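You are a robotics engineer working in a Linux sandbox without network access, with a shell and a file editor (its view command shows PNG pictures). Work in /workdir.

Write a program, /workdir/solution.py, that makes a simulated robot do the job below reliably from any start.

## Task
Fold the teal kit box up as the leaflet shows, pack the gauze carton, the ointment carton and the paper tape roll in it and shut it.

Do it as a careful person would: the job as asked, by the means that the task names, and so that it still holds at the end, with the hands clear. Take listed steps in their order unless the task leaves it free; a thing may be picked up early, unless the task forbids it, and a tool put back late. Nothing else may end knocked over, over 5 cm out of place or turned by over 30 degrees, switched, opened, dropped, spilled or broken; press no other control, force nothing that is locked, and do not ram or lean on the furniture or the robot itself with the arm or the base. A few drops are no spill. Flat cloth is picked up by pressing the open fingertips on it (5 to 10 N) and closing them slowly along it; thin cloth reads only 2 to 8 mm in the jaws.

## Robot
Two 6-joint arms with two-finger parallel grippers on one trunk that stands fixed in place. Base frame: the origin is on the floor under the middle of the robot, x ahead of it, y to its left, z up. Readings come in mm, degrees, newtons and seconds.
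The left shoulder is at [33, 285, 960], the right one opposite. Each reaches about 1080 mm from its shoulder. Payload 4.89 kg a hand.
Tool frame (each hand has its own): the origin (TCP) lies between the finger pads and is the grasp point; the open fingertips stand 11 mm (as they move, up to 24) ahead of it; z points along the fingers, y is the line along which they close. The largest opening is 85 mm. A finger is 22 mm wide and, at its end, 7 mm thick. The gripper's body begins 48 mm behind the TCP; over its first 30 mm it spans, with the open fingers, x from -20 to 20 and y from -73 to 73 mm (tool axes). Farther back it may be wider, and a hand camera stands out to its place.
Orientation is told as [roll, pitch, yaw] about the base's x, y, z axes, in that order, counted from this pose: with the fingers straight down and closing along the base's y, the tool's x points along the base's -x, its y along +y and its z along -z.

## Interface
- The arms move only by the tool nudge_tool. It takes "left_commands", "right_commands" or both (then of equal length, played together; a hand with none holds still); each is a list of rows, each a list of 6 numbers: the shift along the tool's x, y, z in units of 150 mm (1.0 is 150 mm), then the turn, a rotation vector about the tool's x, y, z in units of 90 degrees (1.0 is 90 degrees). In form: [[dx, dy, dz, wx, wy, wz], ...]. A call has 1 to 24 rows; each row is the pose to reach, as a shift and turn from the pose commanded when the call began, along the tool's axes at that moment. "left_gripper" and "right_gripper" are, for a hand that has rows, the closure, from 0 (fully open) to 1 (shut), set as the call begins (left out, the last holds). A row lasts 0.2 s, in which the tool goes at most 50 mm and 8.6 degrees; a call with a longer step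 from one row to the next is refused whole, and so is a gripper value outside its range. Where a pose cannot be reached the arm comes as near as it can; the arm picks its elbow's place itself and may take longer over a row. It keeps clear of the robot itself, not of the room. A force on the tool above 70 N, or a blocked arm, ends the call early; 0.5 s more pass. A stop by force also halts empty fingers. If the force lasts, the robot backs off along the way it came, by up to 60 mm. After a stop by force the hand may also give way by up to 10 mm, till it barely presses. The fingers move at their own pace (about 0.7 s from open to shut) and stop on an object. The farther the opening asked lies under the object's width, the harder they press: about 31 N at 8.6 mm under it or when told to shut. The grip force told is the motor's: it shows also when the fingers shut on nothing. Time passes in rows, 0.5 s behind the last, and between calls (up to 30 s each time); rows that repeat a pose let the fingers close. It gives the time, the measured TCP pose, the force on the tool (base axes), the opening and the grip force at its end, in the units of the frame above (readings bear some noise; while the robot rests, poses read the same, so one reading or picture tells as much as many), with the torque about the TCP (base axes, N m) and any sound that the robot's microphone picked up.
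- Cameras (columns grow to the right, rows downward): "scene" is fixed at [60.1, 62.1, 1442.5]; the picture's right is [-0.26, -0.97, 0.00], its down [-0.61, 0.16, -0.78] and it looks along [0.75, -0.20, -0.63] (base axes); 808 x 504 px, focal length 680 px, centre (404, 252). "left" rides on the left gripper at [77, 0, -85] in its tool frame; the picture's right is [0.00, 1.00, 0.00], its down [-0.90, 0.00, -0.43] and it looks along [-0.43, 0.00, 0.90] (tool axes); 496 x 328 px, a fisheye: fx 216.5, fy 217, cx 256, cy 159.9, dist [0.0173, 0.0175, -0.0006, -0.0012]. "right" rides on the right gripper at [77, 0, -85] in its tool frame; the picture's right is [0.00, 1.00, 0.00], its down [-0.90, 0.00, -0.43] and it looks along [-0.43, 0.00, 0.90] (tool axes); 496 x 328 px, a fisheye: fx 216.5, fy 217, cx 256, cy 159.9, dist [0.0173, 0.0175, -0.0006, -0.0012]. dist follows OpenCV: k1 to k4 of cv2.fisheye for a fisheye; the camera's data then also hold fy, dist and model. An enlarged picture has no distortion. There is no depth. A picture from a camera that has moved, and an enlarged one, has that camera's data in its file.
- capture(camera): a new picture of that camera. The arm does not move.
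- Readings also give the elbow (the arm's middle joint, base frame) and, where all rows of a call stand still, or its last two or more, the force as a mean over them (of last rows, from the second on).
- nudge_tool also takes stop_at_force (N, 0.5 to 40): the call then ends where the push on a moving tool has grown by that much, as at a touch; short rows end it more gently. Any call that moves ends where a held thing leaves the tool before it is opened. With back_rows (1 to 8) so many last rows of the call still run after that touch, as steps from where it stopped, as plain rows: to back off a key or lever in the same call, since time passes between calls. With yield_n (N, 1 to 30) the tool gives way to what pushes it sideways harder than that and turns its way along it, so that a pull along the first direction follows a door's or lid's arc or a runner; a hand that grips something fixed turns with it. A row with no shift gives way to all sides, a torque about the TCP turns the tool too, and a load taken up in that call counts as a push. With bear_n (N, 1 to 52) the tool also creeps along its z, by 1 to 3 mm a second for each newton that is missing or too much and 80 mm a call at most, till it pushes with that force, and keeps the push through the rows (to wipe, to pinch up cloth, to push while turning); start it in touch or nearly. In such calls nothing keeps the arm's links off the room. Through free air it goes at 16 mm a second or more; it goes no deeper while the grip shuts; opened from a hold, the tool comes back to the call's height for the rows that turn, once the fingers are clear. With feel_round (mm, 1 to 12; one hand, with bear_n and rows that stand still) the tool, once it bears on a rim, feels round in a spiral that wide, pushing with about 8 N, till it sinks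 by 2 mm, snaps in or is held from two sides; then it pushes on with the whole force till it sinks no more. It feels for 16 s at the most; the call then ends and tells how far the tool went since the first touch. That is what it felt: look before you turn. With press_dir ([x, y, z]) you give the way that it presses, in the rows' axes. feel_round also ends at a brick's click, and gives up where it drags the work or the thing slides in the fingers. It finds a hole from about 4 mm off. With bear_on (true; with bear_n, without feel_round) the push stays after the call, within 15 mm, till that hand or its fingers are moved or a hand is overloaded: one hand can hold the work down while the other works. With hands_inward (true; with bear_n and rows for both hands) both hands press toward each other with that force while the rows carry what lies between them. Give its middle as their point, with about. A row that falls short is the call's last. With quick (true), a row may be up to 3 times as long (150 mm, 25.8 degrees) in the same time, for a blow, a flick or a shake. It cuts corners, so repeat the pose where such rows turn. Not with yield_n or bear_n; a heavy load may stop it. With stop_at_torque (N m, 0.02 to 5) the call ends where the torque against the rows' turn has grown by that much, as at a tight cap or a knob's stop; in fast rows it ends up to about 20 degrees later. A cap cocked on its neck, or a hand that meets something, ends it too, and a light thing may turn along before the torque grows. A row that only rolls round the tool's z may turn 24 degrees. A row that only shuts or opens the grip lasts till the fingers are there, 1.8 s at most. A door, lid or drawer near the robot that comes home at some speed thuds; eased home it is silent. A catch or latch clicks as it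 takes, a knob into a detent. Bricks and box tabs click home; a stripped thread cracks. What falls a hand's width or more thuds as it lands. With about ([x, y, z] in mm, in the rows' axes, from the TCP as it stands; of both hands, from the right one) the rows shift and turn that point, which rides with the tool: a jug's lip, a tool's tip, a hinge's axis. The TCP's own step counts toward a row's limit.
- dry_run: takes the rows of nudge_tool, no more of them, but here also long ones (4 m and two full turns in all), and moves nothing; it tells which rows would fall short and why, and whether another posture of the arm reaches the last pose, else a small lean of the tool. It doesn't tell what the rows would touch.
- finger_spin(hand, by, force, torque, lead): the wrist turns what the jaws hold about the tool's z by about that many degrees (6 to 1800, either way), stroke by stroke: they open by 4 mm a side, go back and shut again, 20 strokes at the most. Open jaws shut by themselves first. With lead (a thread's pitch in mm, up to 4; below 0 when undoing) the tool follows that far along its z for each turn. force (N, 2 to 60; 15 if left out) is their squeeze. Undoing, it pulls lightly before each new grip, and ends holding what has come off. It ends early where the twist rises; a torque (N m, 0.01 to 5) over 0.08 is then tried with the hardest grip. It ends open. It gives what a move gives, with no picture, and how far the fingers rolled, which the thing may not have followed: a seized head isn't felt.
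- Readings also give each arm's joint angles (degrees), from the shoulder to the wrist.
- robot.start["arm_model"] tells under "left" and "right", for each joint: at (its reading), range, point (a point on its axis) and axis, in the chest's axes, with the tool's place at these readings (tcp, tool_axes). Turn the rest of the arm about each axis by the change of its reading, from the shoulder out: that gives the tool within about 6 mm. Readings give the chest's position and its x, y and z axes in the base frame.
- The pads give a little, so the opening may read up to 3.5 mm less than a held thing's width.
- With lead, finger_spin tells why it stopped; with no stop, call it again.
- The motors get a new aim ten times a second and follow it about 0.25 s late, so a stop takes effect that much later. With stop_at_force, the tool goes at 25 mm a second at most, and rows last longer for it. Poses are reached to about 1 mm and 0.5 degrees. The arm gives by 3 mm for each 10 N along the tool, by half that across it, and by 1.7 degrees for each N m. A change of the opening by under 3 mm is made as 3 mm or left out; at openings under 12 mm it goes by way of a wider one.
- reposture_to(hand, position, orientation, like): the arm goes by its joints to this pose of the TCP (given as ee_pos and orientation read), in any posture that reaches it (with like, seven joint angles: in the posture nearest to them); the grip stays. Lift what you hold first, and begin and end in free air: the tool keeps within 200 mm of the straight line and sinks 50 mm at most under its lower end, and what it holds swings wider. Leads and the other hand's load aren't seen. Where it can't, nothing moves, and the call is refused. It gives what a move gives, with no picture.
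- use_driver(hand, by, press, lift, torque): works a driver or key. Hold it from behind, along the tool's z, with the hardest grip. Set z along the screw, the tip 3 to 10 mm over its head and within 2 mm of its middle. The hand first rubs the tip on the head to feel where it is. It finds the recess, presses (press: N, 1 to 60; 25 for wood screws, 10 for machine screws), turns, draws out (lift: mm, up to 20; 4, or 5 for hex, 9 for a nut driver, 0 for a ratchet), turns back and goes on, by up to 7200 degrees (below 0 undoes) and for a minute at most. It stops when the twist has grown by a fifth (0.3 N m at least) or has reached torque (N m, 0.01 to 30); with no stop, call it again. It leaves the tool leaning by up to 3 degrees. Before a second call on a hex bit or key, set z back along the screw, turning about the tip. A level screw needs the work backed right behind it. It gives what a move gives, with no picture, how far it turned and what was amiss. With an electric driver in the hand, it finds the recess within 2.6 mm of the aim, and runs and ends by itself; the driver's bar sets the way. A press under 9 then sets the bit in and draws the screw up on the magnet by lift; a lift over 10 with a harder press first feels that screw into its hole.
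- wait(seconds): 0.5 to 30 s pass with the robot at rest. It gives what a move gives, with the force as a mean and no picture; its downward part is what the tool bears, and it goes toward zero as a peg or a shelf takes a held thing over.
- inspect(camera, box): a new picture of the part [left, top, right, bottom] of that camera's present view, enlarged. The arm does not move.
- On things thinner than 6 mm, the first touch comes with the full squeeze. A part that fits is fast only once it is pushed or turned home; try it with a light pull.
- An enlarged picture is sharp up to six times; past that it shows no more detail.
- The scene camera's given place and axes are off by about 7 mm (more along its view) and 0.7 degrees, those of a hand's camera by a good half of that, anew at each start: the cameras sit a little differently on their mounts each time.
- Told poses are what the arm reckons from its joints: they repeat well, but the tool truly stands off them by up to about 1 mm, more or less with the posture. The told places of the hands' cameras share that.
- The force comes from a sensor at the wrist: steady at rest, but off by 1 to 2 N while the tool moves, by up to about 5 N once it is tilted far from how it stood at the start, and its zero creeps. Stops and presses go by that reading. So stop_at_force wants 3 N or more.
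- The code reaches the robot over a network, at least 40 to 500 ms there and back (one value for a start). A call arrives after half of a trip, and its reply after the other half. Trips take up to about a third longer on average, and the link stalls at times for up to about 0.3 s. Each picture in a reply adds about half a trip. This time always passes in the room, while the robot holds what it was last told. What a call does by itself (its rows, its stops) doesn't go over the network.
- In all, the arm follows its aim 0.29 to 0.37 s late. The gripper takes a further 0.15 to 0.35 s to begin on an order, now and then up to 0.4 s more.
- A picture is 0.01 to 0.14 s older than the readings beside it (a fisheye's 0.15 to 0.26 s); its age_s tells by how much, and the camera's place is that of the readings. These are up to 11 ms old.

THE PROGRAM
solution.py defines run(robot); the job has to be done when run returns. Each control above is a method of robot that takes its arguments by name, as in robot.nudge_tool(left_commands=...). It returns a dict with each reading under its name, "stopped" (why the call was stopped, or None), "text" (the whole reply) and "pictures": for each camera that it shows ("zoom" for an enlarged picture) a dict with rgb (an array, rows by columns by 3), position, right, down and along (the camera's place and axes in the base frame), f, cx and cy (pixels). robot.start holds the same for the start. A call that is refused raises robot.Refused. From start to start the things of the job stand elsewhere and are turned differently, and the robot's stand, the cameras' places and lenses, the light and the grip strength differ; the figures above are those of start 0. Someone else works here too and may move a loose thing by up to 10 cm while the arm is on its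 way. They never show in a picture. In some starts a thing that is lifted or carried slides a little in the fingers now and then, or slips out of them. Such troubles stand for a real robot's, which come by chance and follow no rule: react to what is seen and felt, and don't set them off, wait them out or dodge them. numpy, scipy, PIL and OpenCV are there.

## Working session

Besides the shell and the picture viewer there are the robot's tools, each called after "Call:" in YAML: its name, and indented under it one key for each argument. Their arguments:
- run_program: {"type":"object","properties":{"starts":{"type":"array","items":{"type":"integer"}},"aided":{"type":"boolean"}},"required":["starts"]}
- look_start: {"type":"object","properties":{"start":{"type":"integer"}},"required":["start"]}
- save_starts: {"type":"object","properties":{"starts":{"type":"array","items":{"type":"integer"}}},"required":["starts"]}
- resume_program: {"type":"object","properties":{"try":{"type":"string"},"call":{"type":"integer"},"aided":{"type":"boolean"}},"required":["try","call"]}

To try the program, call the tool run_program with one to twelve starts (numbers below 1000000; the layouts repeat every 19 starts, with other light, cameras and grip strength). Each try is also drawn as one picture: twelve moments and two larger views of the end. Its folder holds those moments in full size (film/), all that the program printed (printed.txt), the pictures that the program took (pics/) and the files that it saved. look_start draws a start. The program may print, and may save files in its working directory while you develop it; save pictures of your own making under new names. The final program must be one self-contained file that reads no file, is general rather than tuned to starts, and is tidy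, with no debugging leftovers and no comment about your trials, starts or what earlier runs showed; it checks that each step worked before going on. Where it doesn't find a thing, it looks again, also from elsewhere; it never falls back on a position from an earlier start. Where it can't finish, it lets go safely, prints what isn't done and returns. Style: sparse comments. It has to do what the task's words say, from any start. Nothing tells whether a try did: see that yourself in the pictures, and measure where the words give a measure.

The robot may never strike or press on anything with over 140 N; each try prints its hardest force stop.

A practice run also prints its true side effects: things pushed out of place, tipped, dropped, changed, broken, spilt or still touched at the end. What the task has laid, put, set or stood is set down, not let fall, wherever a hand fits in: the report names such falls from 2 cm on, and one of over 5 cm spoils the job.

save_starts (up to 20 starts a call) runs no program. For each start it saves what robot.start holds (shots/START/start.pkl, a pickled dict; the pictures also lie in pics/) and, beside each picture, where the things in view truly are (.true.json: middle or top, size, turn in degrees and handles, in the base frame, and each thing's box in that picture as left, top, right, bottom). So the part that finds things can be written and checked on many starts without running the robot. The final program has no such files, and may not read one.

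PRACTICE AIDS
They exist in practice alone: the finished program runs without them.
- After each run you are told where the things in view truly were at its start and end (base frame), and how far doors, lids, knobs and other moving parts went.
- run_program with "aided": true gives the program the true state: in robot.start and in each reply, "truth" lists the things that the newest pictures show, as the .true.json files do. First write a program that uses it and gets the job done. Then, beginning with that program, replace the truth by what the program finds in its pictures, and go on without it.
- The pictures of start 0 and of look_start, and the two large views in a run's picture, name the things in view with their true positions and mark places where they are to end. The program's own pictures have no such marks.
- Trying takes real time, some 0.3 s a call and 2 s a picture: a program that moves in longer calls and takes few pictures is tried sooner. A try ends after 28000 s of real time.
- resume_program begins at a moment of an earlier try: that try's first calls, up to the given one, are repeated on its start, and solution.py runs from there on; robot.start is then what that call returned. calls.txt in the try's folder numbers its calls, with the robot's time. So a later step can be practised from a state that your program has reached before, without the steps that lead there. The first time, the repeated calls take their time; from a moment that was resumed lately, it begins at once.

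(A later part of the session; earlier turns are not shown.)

```bash
cd /workdir && cat sol/p7_bench.py sol/d_hooks.py
```

```text
# ---------------------------------------------------------------- knowing where things are

TYPICAL_HEIGHT = 740.0  # of a table; a first guess only
TABLE_DEPTH = 550.0


class Bench:
    """The table with the box and the items on it, as last seen."""

    def __init__(self, robot):
        self.rig = Rig(robot)
        self.box = self.table = self.ends = self.leaflet = None
        self.items = {}

    def survey(self):
        rig = self.rig
        views = list(rig.first_view.values())
        self.find_blank(views)
        self.find_room(views)
        for hand in HANDS:
            rig.grip(hand, 0)
        for hand in HANDS:
            rig.travel({OTHER[hand]: chain(OTHER[hand], REST)[0]}, self.obstacles(margin=40))
            views += self.look_round(hand, apply(self.box.T, 55 * Y), (400, 400, 400, 260))
        rig.travel({h: chain(h, REST)[0] for h in HANDS}, self.obstacles(margin=40))
        views += [rig.look('scene'), rig.look('scene', self.box.corners()) or rig.look('scene')]
        self.box = fit_box(self.box, views, cameras=rig.errors, height=20)[0]
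        self.find_room(views)
        self.feel_height()
        self.box = fit_box(self.box, views, reaches=(3, 2, 1.5), cameras=rig.errors)[0]
        self.find_room(views)

    def find_blank(self, views):
        for _ in range(2):
            for view in views:
                middle = teal_patch(view, TYPICAL_HEIGHT)
                if middle is None:
                    continue
                for error in self.rig.errors.values():
                    error[:] = 0
                box = search_box(Box(frame(p=middle)), views, 110, range(0, 360, 8))
                self.box = fit_box(box, views, reaches=(20, 12, 8, 5, 3, 2), cameras=self.rig.errors, height=20)[0]
                found, total = support(self.box, views, reach=4)
                if found > max(80, 0.5 * total):
                    return
            self.rig.move({h: shifted(self.rig.target[h], 80 * Z) for h in HANDS}, step=25, rest=2)
            views[:] = [self.rig.look(camera) for camera in self.rig.errors]
        raise Failed('the flat box was not found')

    def find_room(self, views):
        self.table = find_edge(self.box, views)
        self.face_edge()
        self.leaflet = find_leaflet(self.table, views)
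        for name in SIZES:
            self.items[name] = find_item(name, views, self.table, *self.raster())
        things = [self.box.corners()] + [pose[:3, 3] + [[-20], [20]] * self.table[:3, 1] for pose in self.seen().values()]
        self.ends = find_ends(self.table, views, np.vstack(things))

    def raster(self):
        return np.arange(-TABLE_DEPTH - 20, 60, 3.0), np.arange(-640, 640, 3.0)

    def seen(self):
        return {name: pose for name, pose in self.items.items() if pose is not None}

    def face_edge(self):
        """Makes the box's x point off the table's edge, and names its sides accordingly."""
        if self.box.T[:3, 0] @ self.table[:3, 0] < 0:
            swap = {'near': 'far', 'far': 'near'}
            self.box = Box(self.box.T @ np.diag([-1, 1, 1, 1]),
                           {' '.join(swap.get(w, w) for w in n.split()): a for n, a in self.box.angles.items()})

    def walls(self, margin=0.0, but=None):
        """What the arms keep away from, other than the table's top and the box."""
        T, end = self.table, self.ends[1]
        return [block(T, (-900, -2000, -700), (margin - TABLE_DEPTH, 2000, 1500)),
                block(T, (-900, -2000, 230 - margin), (margin - TABLE_DEPTH + 70, 2000, 380 + margin)),
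                block(T, (-900, end - margin / 2, -700), (1500, end + 300, 1500)),
                block(self.leaflet, (0, -LEAFLET[1] / 2 - 8, -40), (LEAFLET[0] + 5, LEAFLET[1] / 2 + 8, 3 + margin))
                ] + [item_block(name, pose, -10) for name, pose in self.seen().items() if name != but]

    def obstacles(self, margin=0.0):
        top = block(self.table, (-TABLE_DEPTH, self.ends[0] - 100, -60), (0, self.ends[1], margin))
        return self.walls(margin) + [top] + moved_blocks(self.box.T, card(self.box.angles))

    def look_round(self, hand, target, distances):
        """Pictures of a place from poses that differ as much as they can."""
        rig, poses, views = self.rig, [self.rig.target[hand]], []
        for distance in distances:
            ways = look_ways(target, distance)
            costs, choices, _, _ = ways.rated(hand, np.eye(4), self.obstacles(margin=40), 300)
            easy = [ways.make(*choice)[0][0] for cost, choice in zip(costs, choices) if cost < costs[0] + 6]
            easy = [pose for pose in easy if abs(joints(hand, pose)[5]) < 120]
            if easy:
                poses.append(max(easy, key=lambda P: min(gap(P, Q)[1] + 100 * np.linalg.norm(P[:3, 2] - Q[:3, 2])
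                                                         for Q in poses[-2:])))
        for pose in sorted(poses[1:], key=lambda P: joints(hand, P)[5]):
            try:
                rig.travel({hand: pose}, self.obstacles(margin=40))
            except NoWay:
                continue
            views.append(rig.look(hand))
        return views

    def plan(self, worker, helper=None, T=None, but=None, hands=HANDS):
        """Chooses hands and ways. Gives the hands with a function each that tells its stages in the room."""
        cost, hand, *choices = choose(self.box.T if T is None else T, self.walls(but=but), worker, helper, hands)
        if hand is None:
            raise NoWay('the arms cannot reach that')
        return [(h, ways, choice) for h, ways, choice in zip((hand, OTHER[hand]), (worker, helper), choices) if ways]

    def stages(self, part):
        _, ways, choice = part
        return [in_room(self.box.T, stage) for stage in ways.make(*choice)]

    def approach(self, worker, helper=None):
        """Brings the hands over the box for a move and looks again from there. Gives each hand and its stages."""
        for _ in range(4):
            parts, before = self.plan(worker, helper), self.box.T
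            self.rig.travel({part[0]: self.stages(part)[0][0] for part in parts}, self.obstacles(),
                            {hand: ways.opening for hand, ways, _ in parts})
            self.locate()
            distance, angle = gap(before, self.box.T)
            if distance < 12 and angle < 5:
                return [value for part in parts for value in (part[0], self.stages(part))]
        raise Failed('the box does not stay in its place')

    def pictures(self, points):
        views = [self.rig.look(camera, points) for camera in self.rig.errors]
        return [view for view in views if view]

    def locate(self, hinges=(), scan=None):
        """Looks where the box is and how the named hinges stand; the first of them may be anywhere in scan."""
        views = self.pictures(self.box.corners())
        for attempt in range(3):
            box = self.box
            if attempt:
                box = search_box(box, views, 130, range(-30, 31, 6))
            box = fit_box(box, views, reaches=(20, 12, 8, 5) if attempt else (10, 6, 3))[0]
            if scan is not None:
                box = scan_hinge(box, views, hinges[0], scan)
            box, spread = fit_box(box, views, hinges, reaches=(5, 3, 2, 1.5))
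            found, total = support(box, views)
            self.report(box, spread, hinges, found, total, attempt)
            if found > max(40, 0.55 * total) and spread[:3].max() < 0.8 and spread.max() < 2:
                self.box = box
                return
            if attempt != 1 or found > 0.55 * total:
                views = self.better_pictures(apply(self.box.T, 40 * Y))
        raise Failed('the box was not found again')

    def sight(self, name):
        """Looks where an item is: near its last place first, then all over the table."""
        last = self.items[name]
        for attempt in range(3):
            if attempt == 0 and last is not None:
                views = self.pictures(last[:3, 3] + grid(*[span(-130, 130, 65)] * 2, [0]))
                found = find_item(name, views, frame(p=last[:3, 3]), *[np.arange(-170, 170, 3.0)] * 2)
            else:
                views = self.better_pictures(apply(self.table, (-200, self.ends[attempt % 2] * 0.6, 0)))
                found = find_item(name, views, self.table, *self.raster())
            if found is not None:
                if last is not None:
                    period = {GAUZE: 90, OINTMENT: 180, TAPE: 1e-3}[name]
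                    turn = wrap(heading(found[:3, 0]) - heading(last[:3, 0]), period)
                    found = frame(rot(turn * Z) @ last[:3, :3], found[:3, 3])
                self.items[name] = found
                self.report_item(name)
                return
        raise Failed(f'the {name} was not found')

    def report_item(self, *_):
        pass

    def report(self, *_):
        pass

    def better_pictures(self, target):
        """From higher up and other sides, with the arms out of the scene camera's way."""
        rig, views = self.rig, []
        for hand in HANDS:
            rig.travel({OTHER[hand]: chain(OTHER[hand], REST)[0]}, self.obstacles(margin=40))
            views += self.look_round(hand, target, (340, 300))
        rig.travel({h: chain(h, REST)[0] for h in HANDS}, self.obstacles(margin=40))
        return views + [rig.look('scene')]

    def feel_height(self):
        """Touches the box's base to learn the table's height."""
        rig = self.rig
        (part,) = self.plan(press_ways(on_card((0, 0, 0), (-30, 0, 1)), [], most=10))
        hand, (above, touch, _) = part[0], self.stages(part)
        rig.travel({hand: above[0]}, self.obstacles())
        rig.move({hand: shifted(touch[0], 14 * Z)}, step=20, rest=2)
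        if not rig.move({hand: shifted(touch[0], -14 * Z)}, step=1.5, stop_at_force=6):
            raise Failed('the finger did not meet the box')
        rise = rig.pose(hand)[2, 3] - 0.3 - touch[0][2, 3]
        rig.move({hand: above[0]}, step=20, rest=2)
        self.box = self.box.moved(rise * Z)

    def press(self, poses, force=15.0):
        """Sets shut fingers down at these poses, and corrects their depth till they bear about that force."""
        rig = self.rig
        rig.move({h: shifted(pose, 12 * Z) for h, pose in poses.items()}, step=20, rest=3)
        idle = {h: rig.force(h)[2] for h in poses}
        depths = dict.fromkeys(poses, PRELOAD * force / 15)
        for _ in range(4):
            rig.move({h: shifted(pose, -depths[h] * Z) for h, pose in poses.items()}, step=5, rest=3)
            missing = {h: force - (rig.force(h)[2] - idle[h]) for h in poses}
            if max(map(abs, missing.values())) < 3.5:
                return depths
            depths = {h: depths[h] + np.clip(0.25 * missing[h], -4, 2.5) for h in poses}
        raise Failed('a finger does not bear on the box as it should')

    def lift_off(self, hands, height=115.0):
        rig = self.rig
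        level = self.table[2, 3] + height
        rig.move({h: shifted(rig.target[h], max(level - rig.target[h][2, 3], 0) * Z) for h in hands}, step=15, rest=2)


# ---- dev hooks
import pickle,time
np.set_printoptions(suppress=True,precision=1,linewidth=200)
TRUTH={}
class Spy:
    def __init__(s,r): s.r=r; s.n=0; s.start=r.start; s.take(r.start); s.Refused=r.Refused
    def take(s,d):
        t=d.get('truth') or []
        if isinstance(t,dict): t=t.get('things',t)
        for x in t: TRUTH[x['name']]=x
        return d
    def __getattr__(s,name):
        def call(**k):
            s.n+=1; d=s.take(getattr(s.r,name)(**k))
            if d.get('stopped') and 'as was asked' not in d['stopped']: print('  STOP',s.n,d['stopped'][:60])
            for l in d['text'].splitlines():
                if l.startswith('heard'): print('  ',s.n,l[:50])
            return d
        return call
def true_angles(box):
    near,far=('right','left') if np.linalg.det(box.T)>0 else ('left','right')
    key={'front':'front wall','top':'wall top','inner':'inner wall','back':'back wall','lid':'lid'}
    out={}
    for n in NAMES[1:]:
        k=key.get(n,n.replace('near',near).replace('far',far).replace('wing','lid wing'))
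        t=TRUTH.get('teal kit box '+k) if n!='flap' else next((v for m,v in TRUTH.items() if 'flap' in m),None)
        if t and 'now' in t: out[n]=t['now']
    return out
def short(n): return ''.join(w[0] for w in n.split()) if ' ' in n else n
VERBOSE=True
def _report(self,box,spread,hinges,found,total,attempt):
    if not (hinges or attempt or found<0.7*total or VERBOSE): return
    t=TRUTH.get('teal kit box'); A=true_angles(box) if t else {}
    e=f"err {box.T[:2,3]-t['centre'][:2]} {wrap(heading(box.T[:3,1])-90-t['yaw']):.1f}" if t else ''
    L=np.linalg.inv(self.table)@box.T
    print(f' {self.rig.robot.n} see{attempt or ""} {L[0,3]:.0f},{L[1,3]:.0f},{wrap(heading(L[:3,0])):.1f}',e,f'{found}/{total} sd{spread.max():.1f}',*[f"{short(h)}={box.angles[h]:.0f}"+(f"({A[h]:.0f})" if h in A else '') for h in hinges])
Bench.report=_report
def _rs(self,steps,places,costs,smooth):
    ok=places[costs<NEVER]; print(f'{steps[0]}: ok {ok.min():.0f}..{ok.max():.0f} best {places[smooth.argmin()]:.0f} cost {costs[smooth.argmin()]:.0f}')
Job.report_station=_rs
def _ri(self,name):
    P=self.items[name]; t=TRUTH.get(name); L=np.linalg.inv(self.box.T)@P
    print(f' {self.rig.robot.n} {name[:5]} box {L[0,3]:.0f},{L[1,3]:.0f},{wrap(heading(L[:3,0]),180):.0f}',f"err {P[:2,3]-t['centre'][:2]} {wrap(heading(P[:3,0])-t['yaw'],90):.0f}" if t else '')
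Bench.report_item=_ri
_pics=Bench.pictures
def _pictures(self,points):
    V=_pics(self,points)
    if DUMP: pickle.dump(([dict(v.__dict__,rgb=v.rgb.round().astype(np.uint8),pixels=None) for v in V],self.box.T,self.box.angles,dict(TRUTH)),open(f'v{self.rig.robot.n:03d}.pkl','wb'))
    return V
Bench.pictures=_pictures; DUMP=True
STATES={}
def dump(j): return dict(T=j.box.T,angles=j.box.angles,table=j.table,ends=j.ends,leaflet=j.leaflet,items=j.items,errors=j.rig.errors,bends=j.bends,stations=getattr(j,'stations',None),coming=j.coming,opening=j.rig.opening,target=j.rig.target)
def plain(v): return {k:plain(x) for k,x in v.items()} if isinstance(v,dict) else np.round(v,5).tolist() if v is not None else None
def restore(j,d):
    j.box=Box(np.array(d['T']),d['angles']); j.table=np.array(d['table']); j.ends=d['ends']; j.leaflet=np.array(d['leaflet'])
    j.items={k:None if v is None else np.array(v) for k,v in d['items'].items()}; j.bends=d['bends']; j.rig.opening.update(d['opening'])
    if d.get('stations'): j.stations=[np.array(T) for T in d['stations']]; j.coming=[np.array(T) for T in d['coming']]
    for k,v in d['errors'].items(): j.rig.errors[k][:]=v
def traced(cls,name):
    f=getattr(cls,name)
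    def g(self,*a,**k):
        STATES[self.rig.robot.n]=plain(dump(self)) if self.table is not None else None
        pickle.dump(STATES,open('states.pkl','wb'))
        print(f'#{self.rig.robot.n} {name}',*[x if isinstance(x,str) else round(x) for x in a if isinstance(x,(str,int,float))])
        return f(self,*a,**k)
    setattr(cls,name,g)
for _n in ('drag','fold','roll_over','carry','pack','shut','shift_item','push_in'):
    if hasattr(Job,_n): traced(Job,_n)
```

```bash
cd /workdir && cat sol/p8_job.py
```

```text
# ---------------------------------------------------------------- the job

# How far a crease is bent at first, and between which angles it should come to rest.
BENDS = {'side': (154, 85, 92), 'ear': (154, 88, 104), 'wing': (162, 92, 106), 'flap': (112, 52, 68)}
SPRING = 0.6  # the share of a bend that stays after it has been held for a while
EARS = ('far front ear', 'near front ear', 'far back ear', 'near back ear')
TRAY_STEPS = ('far side', 'near side', *EARS, 'front', 'inner')
LID_STEPS = ('back', 'far wing', 'near wing', 'flap')
AT_REST = {'side': 88, 'ear': 93, 'front': 48, 'inner': 90, 'back': 30, 'wing': 98, 'flap': 58}
TRAY_PLACES = {
    GAUZE: [(x, y, 2 * SKIN, yaw, 0) for x in (-38, -30) for y in (-20, -10) for yaw in range(0, 360, 90)],
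    OINTMENT: [(x, y, 2 * SKIN, yaw, abs(x) / 20) for x in (-22, -8, 8, 22) for y in (44, 48) for yaw in (0, 180)],
    TAPE: [(x, y, 2 * SKIN, yaw, 0) for x in (32, 40, 48) for y in (-26, -18, -10) for yaw in range(0, 360, 30)],
}


def kind(name):
    return name.split()[-1]


def ways_for(name, angles, bend=None):
    """The ways of the working and of the helping hand for the step that folds this panel."""
    bend = bend or BENDS.get(kind(name), (90,))[0]
    x, y = np.sign(PANELS[name].corners[0, :2])
    if name == 'lid':
        return shut_ways(angles), guide_ways(angles)
    if name == 'inner':
        return roll_ways(angles), press_ways(on_card((0, 25, 0), (0, 42, 1)), swept(angles, 'front', 90))
    if kind(name) in ('side', 'wing'):
        y = 0 if kind(name) == 'side' else 204
        worker = flip_ways(angles | {'back': 0, 'lid': 0}, name, bend, y)
        if x < 0 and angles[name] < 45:
            return worker, seesaw_ways(angles, name, bend, y)
        spots = (0, y, 0), (-20 * x, y, 1)
    elif kind(name) == 'ear':
        worker, spots = ear_ways(angles, name, bend), ((-10 * x, -20 * y, 0), (-35 * x, -35 * y, 1.5))
    else:
        worker = lift_ways(angles, name, bend)
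        spots = ((0, 215, 0), (-10, 190, 1)) if name == 'flap' else ((10, 5 * y, 0), (0, -22 * y, 1))
    return worker, press_ways(on_card(*spots), swept(angles, name, bend))


def after(name, angles):
    """How the hinges usually stand after the step that folds this panel."""
    more = {'side': dict.fromkeys(family(name)[1:], -26), 'inner': {'front': 90, 'top': 90}, 'wing': {'back': 0, 'lid': 0}}
    return angles | {name: AT_REST.get(kind(name), 90)} | more.get(kind(name), {})


class Job(Bench):
    def __init__(self, robot):
        super().__init__(robot)
        self.coming = []
        self.bends = {k: bend for k, (bend, _, _) in BENDS.items()}

    def station(self, along, direction):
        """The box's pose at a place along the table's edge, with its lid away from the robot or toward it."""
        return self.table @ frame(np.diag([1, direction, 1]), (-EDGE, along, 0))

    def direction(self, T):
        return np.sign(T[:3, 1] @ self.table[:3, 1])

    def along(self, T):
        return apply(np.linalg.inv(self.table), T[:3, 3])[1]

    def best_station(self, steps, direction, coming_from):
        """The place along the edge at which the arms do these steps most easily."""
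        angles, moves = Box(np.eye(4)).angles, []
        for name in TRAY_STEPS + LID_STEPS + ('lid',):
            if name in steps:
                moves.append(ways_for(name, angles))
            angles = after(name, angles)
        low, high = sorted((-100 * direction, 270 * direction))
        places = np.arange(self.ends[0] - low, self.ends[1] - high, 20.0)
        walls = self.walls()[:4]
        costs = np.full(len(places), NEVER)
        for k, along in enumerate(places):
            total, T = 0, self.station(along, direction)
            for move in reversed(moves):
                total += choose(T, walls, *move, keep=40)[0]
                if total >= NEVER:
                    break
            costs[k] = total
        if costs.min() >= NEVER:
            raise NoWay(f'no place on the table suits the step for the {steps[0]}')
        padded = np.pad(np.minimum(costs, costs.min() + 40), 1, constant_values=costs.min() + 40)
        smooth = np.convolve(padded, [0.3, 0.4, 0.3], 'valid') + NEVER * (costs >= NEVER)
        smooth += np.abs(places - self.along(coming_from)) / 60
        smooth += [15 * len(self.in_the_way([self.station(along, direction)])) for along in places]
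        self.report_station(steps, places, costs, smooth)
        return self.station(places[smooth.argmin()], direction)

    def report_station(self, *_):
        pass

    def way_between(self, start, goal):
        """The box's poses from one place to another; it turns round with its lid toward the leaflet."""
        if self.direction(start) == self.direction(goal):
            return [start @ blend(np.eye(4), np.linalg.inv(start) @ goal, t) for t in np.linspace(0, 1, 8)[1:]]
        inverse, middle = np.linalg.inv(self.table), 113 * Y
        first, last = apply(inverse @ start, middle), apply(inverse @ goal, middle)
        deepest = apply(inverse, self.leaflet[:3, 3])[0] + 235
        return [self.table @ frame(rot(180 * t * self.direction(start) * Z) @ np.diag([1, self.direction(start), 1]),
                                   first + t * (last - first) + (deepest + EDGE) * np.sin(np.pi * t) * X) @ frame(p=-middle)
                for t in np.linspace(0, 1, 25)[1:]]

    def room_at(self, points, poses):
        """How far points of the table stay from the flat blank at these poses."""
        return clearance(np.asarray(points)[:, None], np.zeros(1), [b for T in poses for b in moved_blocks(T, card({}))])

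    def in_the_way(self, poses, margin=30.0):
        return [name for name, pose in self.seen().items()
                if self.room_at(apply(pose, item_balls(name)[:, :3] * [1, 1, 0]), poses).min() < 10 + margin]

    def clear_way(self, poses):
        """Sets aside the items that the box would meet at these poses."""
        for name in self.in_the_way(poses, margin=15):
            self.sight(name)
            if name in self.in_the_way(poses, margin=15):
                self.shift_item(name, self.table, self.free_places(name, poses + self.coming), [])

    def misplacement(self, goal):
        """How far the box is off this pose, across the table's edge and along it."""
        marks = [(0, -130, 0), (0, 290, 0)]
        off = (apply(self.box.T, marks) - apply(goal, marks)) @ self.table[:3, :2]
        return np.abs(off).max(0)

    def drag(self, goal):
        """Slides the flat blank to this pose with a finger on its base and one on its lid."""
        rig = self.rig
        for _ in range(12):
            across, along = self.misplacement(goal)
            if across < 4 and along < 12:
                return
            distance, angle = gap(self.box.T, goal)
            share = min(1.1, 110 / max(distance, 1), 22 / max(angle, 1))
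            strokes = [blend(np.eye(4), np.linalg.inv(self.box.T) @ goal, t * share) for t in np.linspace(0, 1, 6)[1:]]
            ways = []
            for y in (-45, 232):
                spots = [(x, y + d, abs(x) / 15 + abs(d) / 15) for x in (0, -35, -70) for d in (0, -40 * np.sign(y))
                         if apply(np.linalg.inv(self.table) @ self.box.T, (x, y + d, 0))[0] < -20]
                ways.append(press_ways(on_card(*spots[:2]), card(self.box.angles), strokes=strokes))
            first, first_stages, second, second_stages = self.approach(*ways)
            stages = {first: first_stages, second: second_stages}
            depths = self.press({h: s[1][0] for h, s in stages.items()}, force=10)
            rig.move({h: [shifted(pose, -depths[h] * Z) for pose in s[2]] for h, s in stages.items()}, step=8, rest=2)
            self.lift_off(HANDS)
            self.box = Box(self.box.T @ blend(np.eye(4), strokes[-1], 0.9), self.box.angles)
            self.locate()
        raise Failed('the blank could not be slid to the edge')

    def crease(self, name):
        """Bends a panel past its angle and holds it there, so that it springs back to where it should stand."""
        _, low, high = BENDS[kind(name)]
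        bend = self.bends[kind(name)]
        for _ in range(4):
            self.fold(name, bend, hold=10)
            angle = self.box.angles[name]
            if angle > 0.6 * low:
                bend = min(bend + np.clip(((low + high) / 2 - angle) / SPRING, -10, 14), 174)
                self.bends[kind(name)] = bend
            if angle >= low:
                return
        raise Failed(f'the {name} does not stay folded')

    def fold(self, name, bend, hold=0):
        """One hand holds the box down while the other bends a panel and lets it go again."""
        rig, angles = self.rig, self.box.angles
        ways = ways_for(name, angles, bend)
        worker, (_, outside, start, up, back, out), helper, stages = self.approach(*ways)
        if ways[1].opening:
            _, down, tilted, flat, off = stages
            rig.move({helper: down}, rest=1)
            rig.move({helper: tilted, worker: outside}, turn=3, rest=1)
            rig.move({worker: start}, step=8, rest=1)
            rig.move({helper: flat}, turn=3, rest=1)
        else:
            self.press({helper: stages[1][0]})
            rig.move({worker: outside}, step=18, rest=1)
            rig.move({worker: start})
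            off = stages[0]
        rig.move({worker: up}, step=6, rest=1)
        if hold:
            rig.wait(hold)
        rig.move({worker: back})
        rig.move({worker: out}, step=15)
        rig.move({helper: off}, step=15, rest=2)
        self.box = Box(self.box.T, after(name, angles))
        loose = [n for n in family(name) if kind(n) in ('ear', kind(name))] + ['back', 'lid'] * (name in LID_STEPS[1:])
        self.locate(loose + ['lid'] * (name == 'back'), scan=range(-10, 121, 5))

    def roll_over(self):
        """Rolls the inner wall over the ears and presses its tabs into their slots."""
        rig = self.rig
        rig.heard = ''
        worker, (_, over, down, pinch, out), helper, stages = self.approach(*ways_for('inner', self.box.angles))
        self.press({helper: stages[1][0]})
        rig.move({worker: over[0]}, step=18, rest=1)
        rig.move({worker: over}, step=6)
        rig.move({worker: down}, step=4, rest=1)
        for pose, opening in zip(pinch, (28, 18, 0)):
            rig.move({worker: pose}, step=2, rest=3, grip={worker: opening})
        rig.move({worker: out[0]}, rest=3, grip={worker: 30})
        rig.move({worker: out, helper: stages[0]}, rest=2)
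        self.box = Box(self.box.T, after('inner', self.box.angles))
        hand, (above, touch, _) = self.approach(press_ways([(0, -70.5, WALL_TOP, 0)], card(self.box.angles), most=8))
        self.press({hand: touch[0]}, force=18)
        rig.move({hand: above}, step=15, rest=2)

    def carry(self, goal):
        """Slides the tray by its front wall to this pose."""
        rig = self.rig
        for _ in range(4):
            across, along = self.misplacement(goal)
            if across < 4.5 and along < 14 and self.direction(goal) == self.direction(self.box.T):
                return
            poses = self.way_between(self.box.T, goal)
            self.clear_way(poses)
            motions = [np.linalg.inv(self.box.T) @ T for T in poses]
            hand, (_, down, way) = self.approach(carry_ways(self.box.angles, motions))
            rig.move({hand: down}, step=14, rest=2)
            rig.grip(hand, 4)
            rig.move({hand: way}, step=12, turn=4, rest=2)
            rig.grip(hand, 35)
            self.lift_off([hand])
            self.box = Box(self.box.T @ motions[-1], self.box.angles)
            self.face_edge()
            self.locate()
        raise Failed('the tray could not be slid to its place')

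    def free_places(self, name, poses):
        """Places on the table, in its axes, that are well clear of the box at these poses and of the other things."""
        spots = grid(np.arange(-470, -50, 30), np.arange(self.ends[0] + 70, self.ends[1] - 70, 30), [0])
        points = apply(self.table, spots)
        reach = np.min([np.linalg.norm((points - ARM_BASE * MIRROR[h])[:, :2], axis=1) for h in HANDS], 0)
        room = np.minimum(self.room_at(points, poses) - 30,
                          clearance(points[:, None] + 5 * Z, np.zeros(1), self.walls(but=name))) - SIZES[name][0] / 2
        costs = (strain(room - 10, 70) + np.maximum(reach - 780, 0) / 10
                 + np.linalg.norm(points - self.items[name][:3, 3], axis=1) / 100)
        return [(*spots[k], yaw, costs[k]) for k in np.argsort(costs)[:16] if costs[k] < NEVER for yaw in range(0, 360, 30)]

    def plan_shift(self, name, T, places, blocks):
        """The easiest way to take an item to one of the places: its grasp, the hand, and the two parts of the move."""
        pose, walls, best = self.items[name], self.walls(but=name), (NEVER, None)
        near = moved_blocks(np.linalg.inv(pose) @ self.box.T, card(self.box.angles))
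        tall = [b for b in near if b[0][2, 3] + np.abs(b[0][2, :3]) @ b[1] > 8]
        for grasp in grasps(name) if places else ():
            cost = abs(grasp.lean) / 8
            if cost >= best[0]:
                continue
            take, put = grasp.taking(tall), grasp.putting(places, blocks)
            for hand in HANDS:
                taken = choose(pose, walls, take, hands=[hand])
                placed = choose(T, walls[:4] if blocks else walls, put, hands=[hand]) if taken[1] else taken
                total = cost + taken[0] + placed[0]
                if total < best[0]:
                    best = total, (grasp, hand, (take, taken[2]), (put, placed[2]))
        if best[1] is None:
            raise NoWay(f'the arms cannot bring the {name} there')
        return best[1]

    def shift_item(self, name, T, places, blocks):
        """Picks an item up and sets it down at one of the places (x, y, z, yaw, cost) in the axes T."""
        rig = self.rig
        for _ in range(6):
            grasp, hand, (take, taking), (put, putting) = self.plan_shift(name, T, places, blocks)
            before = self.items[name]
            rig.travel({hand: in_room(before, take.make(*taking)[0][0])}, self.obstacles(), {hand: take.opening})
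            self.sight(name)
            distance, angle = gap(before, self.items[name])
            if distance > 12 or angle > 12:
                continue
            above, down = (in_room(self.items[name], stage) for stage in take.make(*taking))
            try:
                self.take(hand, grasp, above, down)
                self.items[name] = None
                self.put(hand, grasp, *(in_room(T, stage) for stage in put.make(*putting)))
                self.items[name] = in_room(T, frame(rot(putting[3] * Z), putting[:3]))
                return self.sight(name)
            except Slipped:
                self.items[name] = frame(before[:3, :3], [*rig.pose(hand)[:2, 3], before[2, 3]])
                rig.load[hand] = ()
                self.lift_off([hand])
                self.sight(name)
        raise Failed(f'the {name} could not be moved')

    def take(self, hand, grasp, above, down):
        rig = self.rig
        rig.move({hand: down[1]}, step=15, rest=1)
        if rig.move({hand: shifted(down[1], -20 * Z)}, step=5, stop_at_force=6):
            raise Slipped('the fingers met something on their way down')
        for opening in (grasp.width + 6, grasp.width - 2.5, grasp.width - 6):
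            rig.grip(hand, opening)
            if rig.holds(hand) and opening < grasp.width:
                break
        rig.load[hand] = grasp.load
        rig.move({hand: above}, step=10, rest=2)
        if not rig.holds(hand):
            raise Slipped('the fingers are empty')

    def put(self, hand, grasp, above, down):
        rig = self.rig
        rig.travel({hand: above[0]}, self.obstacles(), step=25)
        if not rig.holds(hand):
            raise Slipped('the fingers are empty')
        rig.move({hand: down[1]}, rest=2)
        rig.move({hand: shifted(down[2], -1.5 * Z)}, step=2.5, stop_at_force=4)
        rig.load[hand] = ()
        rig.grip(hand, grasp.width + 8)
        rig.move({hand: above}, step=12, rest=2)

    def packed(self, name):
        """Whether an item lies in the tray, clear of the places that the lid's wings and flap will take."""
        rim = apply(np.linalg.inv(self.box.T) @ self.items[name], item_balls(name)[:, :3])
        return (np.abs(rim[:, 0]).max() + 10 < 80) and rim[:, 1].min() - 10 > -58 and rim[:, 1].max() + 10 < 72

    def pack(self, name):
        for _ in range(4):
            others = [item_block(n, np.linalg.inv(self.box.T) @ pose, 1) for n, pose in self.seen().items() if n != name]
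            blocks = others + card(self.box.angles, [n for n in NAMES if n not in ('base', 'back', 'lid')])
            try:
                self.shift_item(name, self.box.T, TRAY_PLACES[name], blocks)
            except NoWay:
                lid = [(x, 190, 2 * SKIN, yaw, 0) for x in (-20, 0, 20) for yaw in range(0, 360, 30)]
                self.shift_item(name, self.box.T, lid, blocks)
            self.locate()
            if self.packed(name):
                return
        raise Failed(f'the {name} is not in the box')

    def shut(self):
        rig = self.rig
        ways = ways_for('lid', self.box.angles)
        pusher, (_, under, up, over, flap_in, home, out), guide, (_, hold, leaning, upright, off) = self.approach(*ways)
        depth = self.press({guide: hold[0]})[guide]
        leaning, upright = ([shifted(pose, -depth * Z) for pose in stage] for stage in (leaning, upright))
        rig.move({pusher: under[0]}, step=18, rest=1)
        rig.move({pusher: under[1]})
        rig.move({pusher: up}, step=12)
        rig.move({pusher: over, guide: leaning}, rest=1)
        rig.move({pusher: flap_in, guide: upright}, step=4, turn=3, rest=1)
        rig.move({guide: off}, step=6)
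        rig.move({pusher: home}, step=4, rest=2)
        rig.move({pusher: out}, step=6, rest=2)
        self.box = self.box.moved(angles={'back': 90, 'lid': 90, 'flap': 90, 'near wing': 92, 'far wing': 92})
        self.locate(['lid', 'back'], scan=range(30, 96, 5))

    def push_in(self):
        distance = 93 - EDGE + 25
        hand, (_, down, way) = self.approach(push_ways(distance))
        self.rig.move({hand: down}, step=15, rest=1)
        self.rig.move({hand: way}, step=6, rest=1)
        self.rig.move({hand: shifted(way[0], 15 * self.box.T[:3, 0])})
        self.lift_off([hand])
        self.box = self.box.moved(-distance * self.box.T[:3, 0])
        self.locate()

    def plan_stations(self):
        tray = self.best_station(TRAY_STEPS, self.direction(self.box.T), self.box.T)
        lid = self.best_station(LID_STEPS, 1, tray)
        self.stations = [tray, lid, self.best_station(['lid'], 1, lid)]
        stops = [self.box.T] + self.stations
        self.coming = [T for start, goal in zip(stops, stops[1:]) for T in self.way_between(start, goal)]

    def fold_tray(self):
        self.clear_way(self.coming)
        self.drag(self.stations[0])
        for name in TRAY_STEPS[:6]:
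            self.crease(name)
        self.fold('front', 90)
        self.roll_over()

    def fold_lid(self):
        self.carry(self.stations[1])
        self.fold('back', 90)
        for name in LID_STEPS[1:]:
            self.crease(name)

    def fill(self):
        self.carry(self.stations[2])
        for name in SIZES:
            self.pack(name)
```

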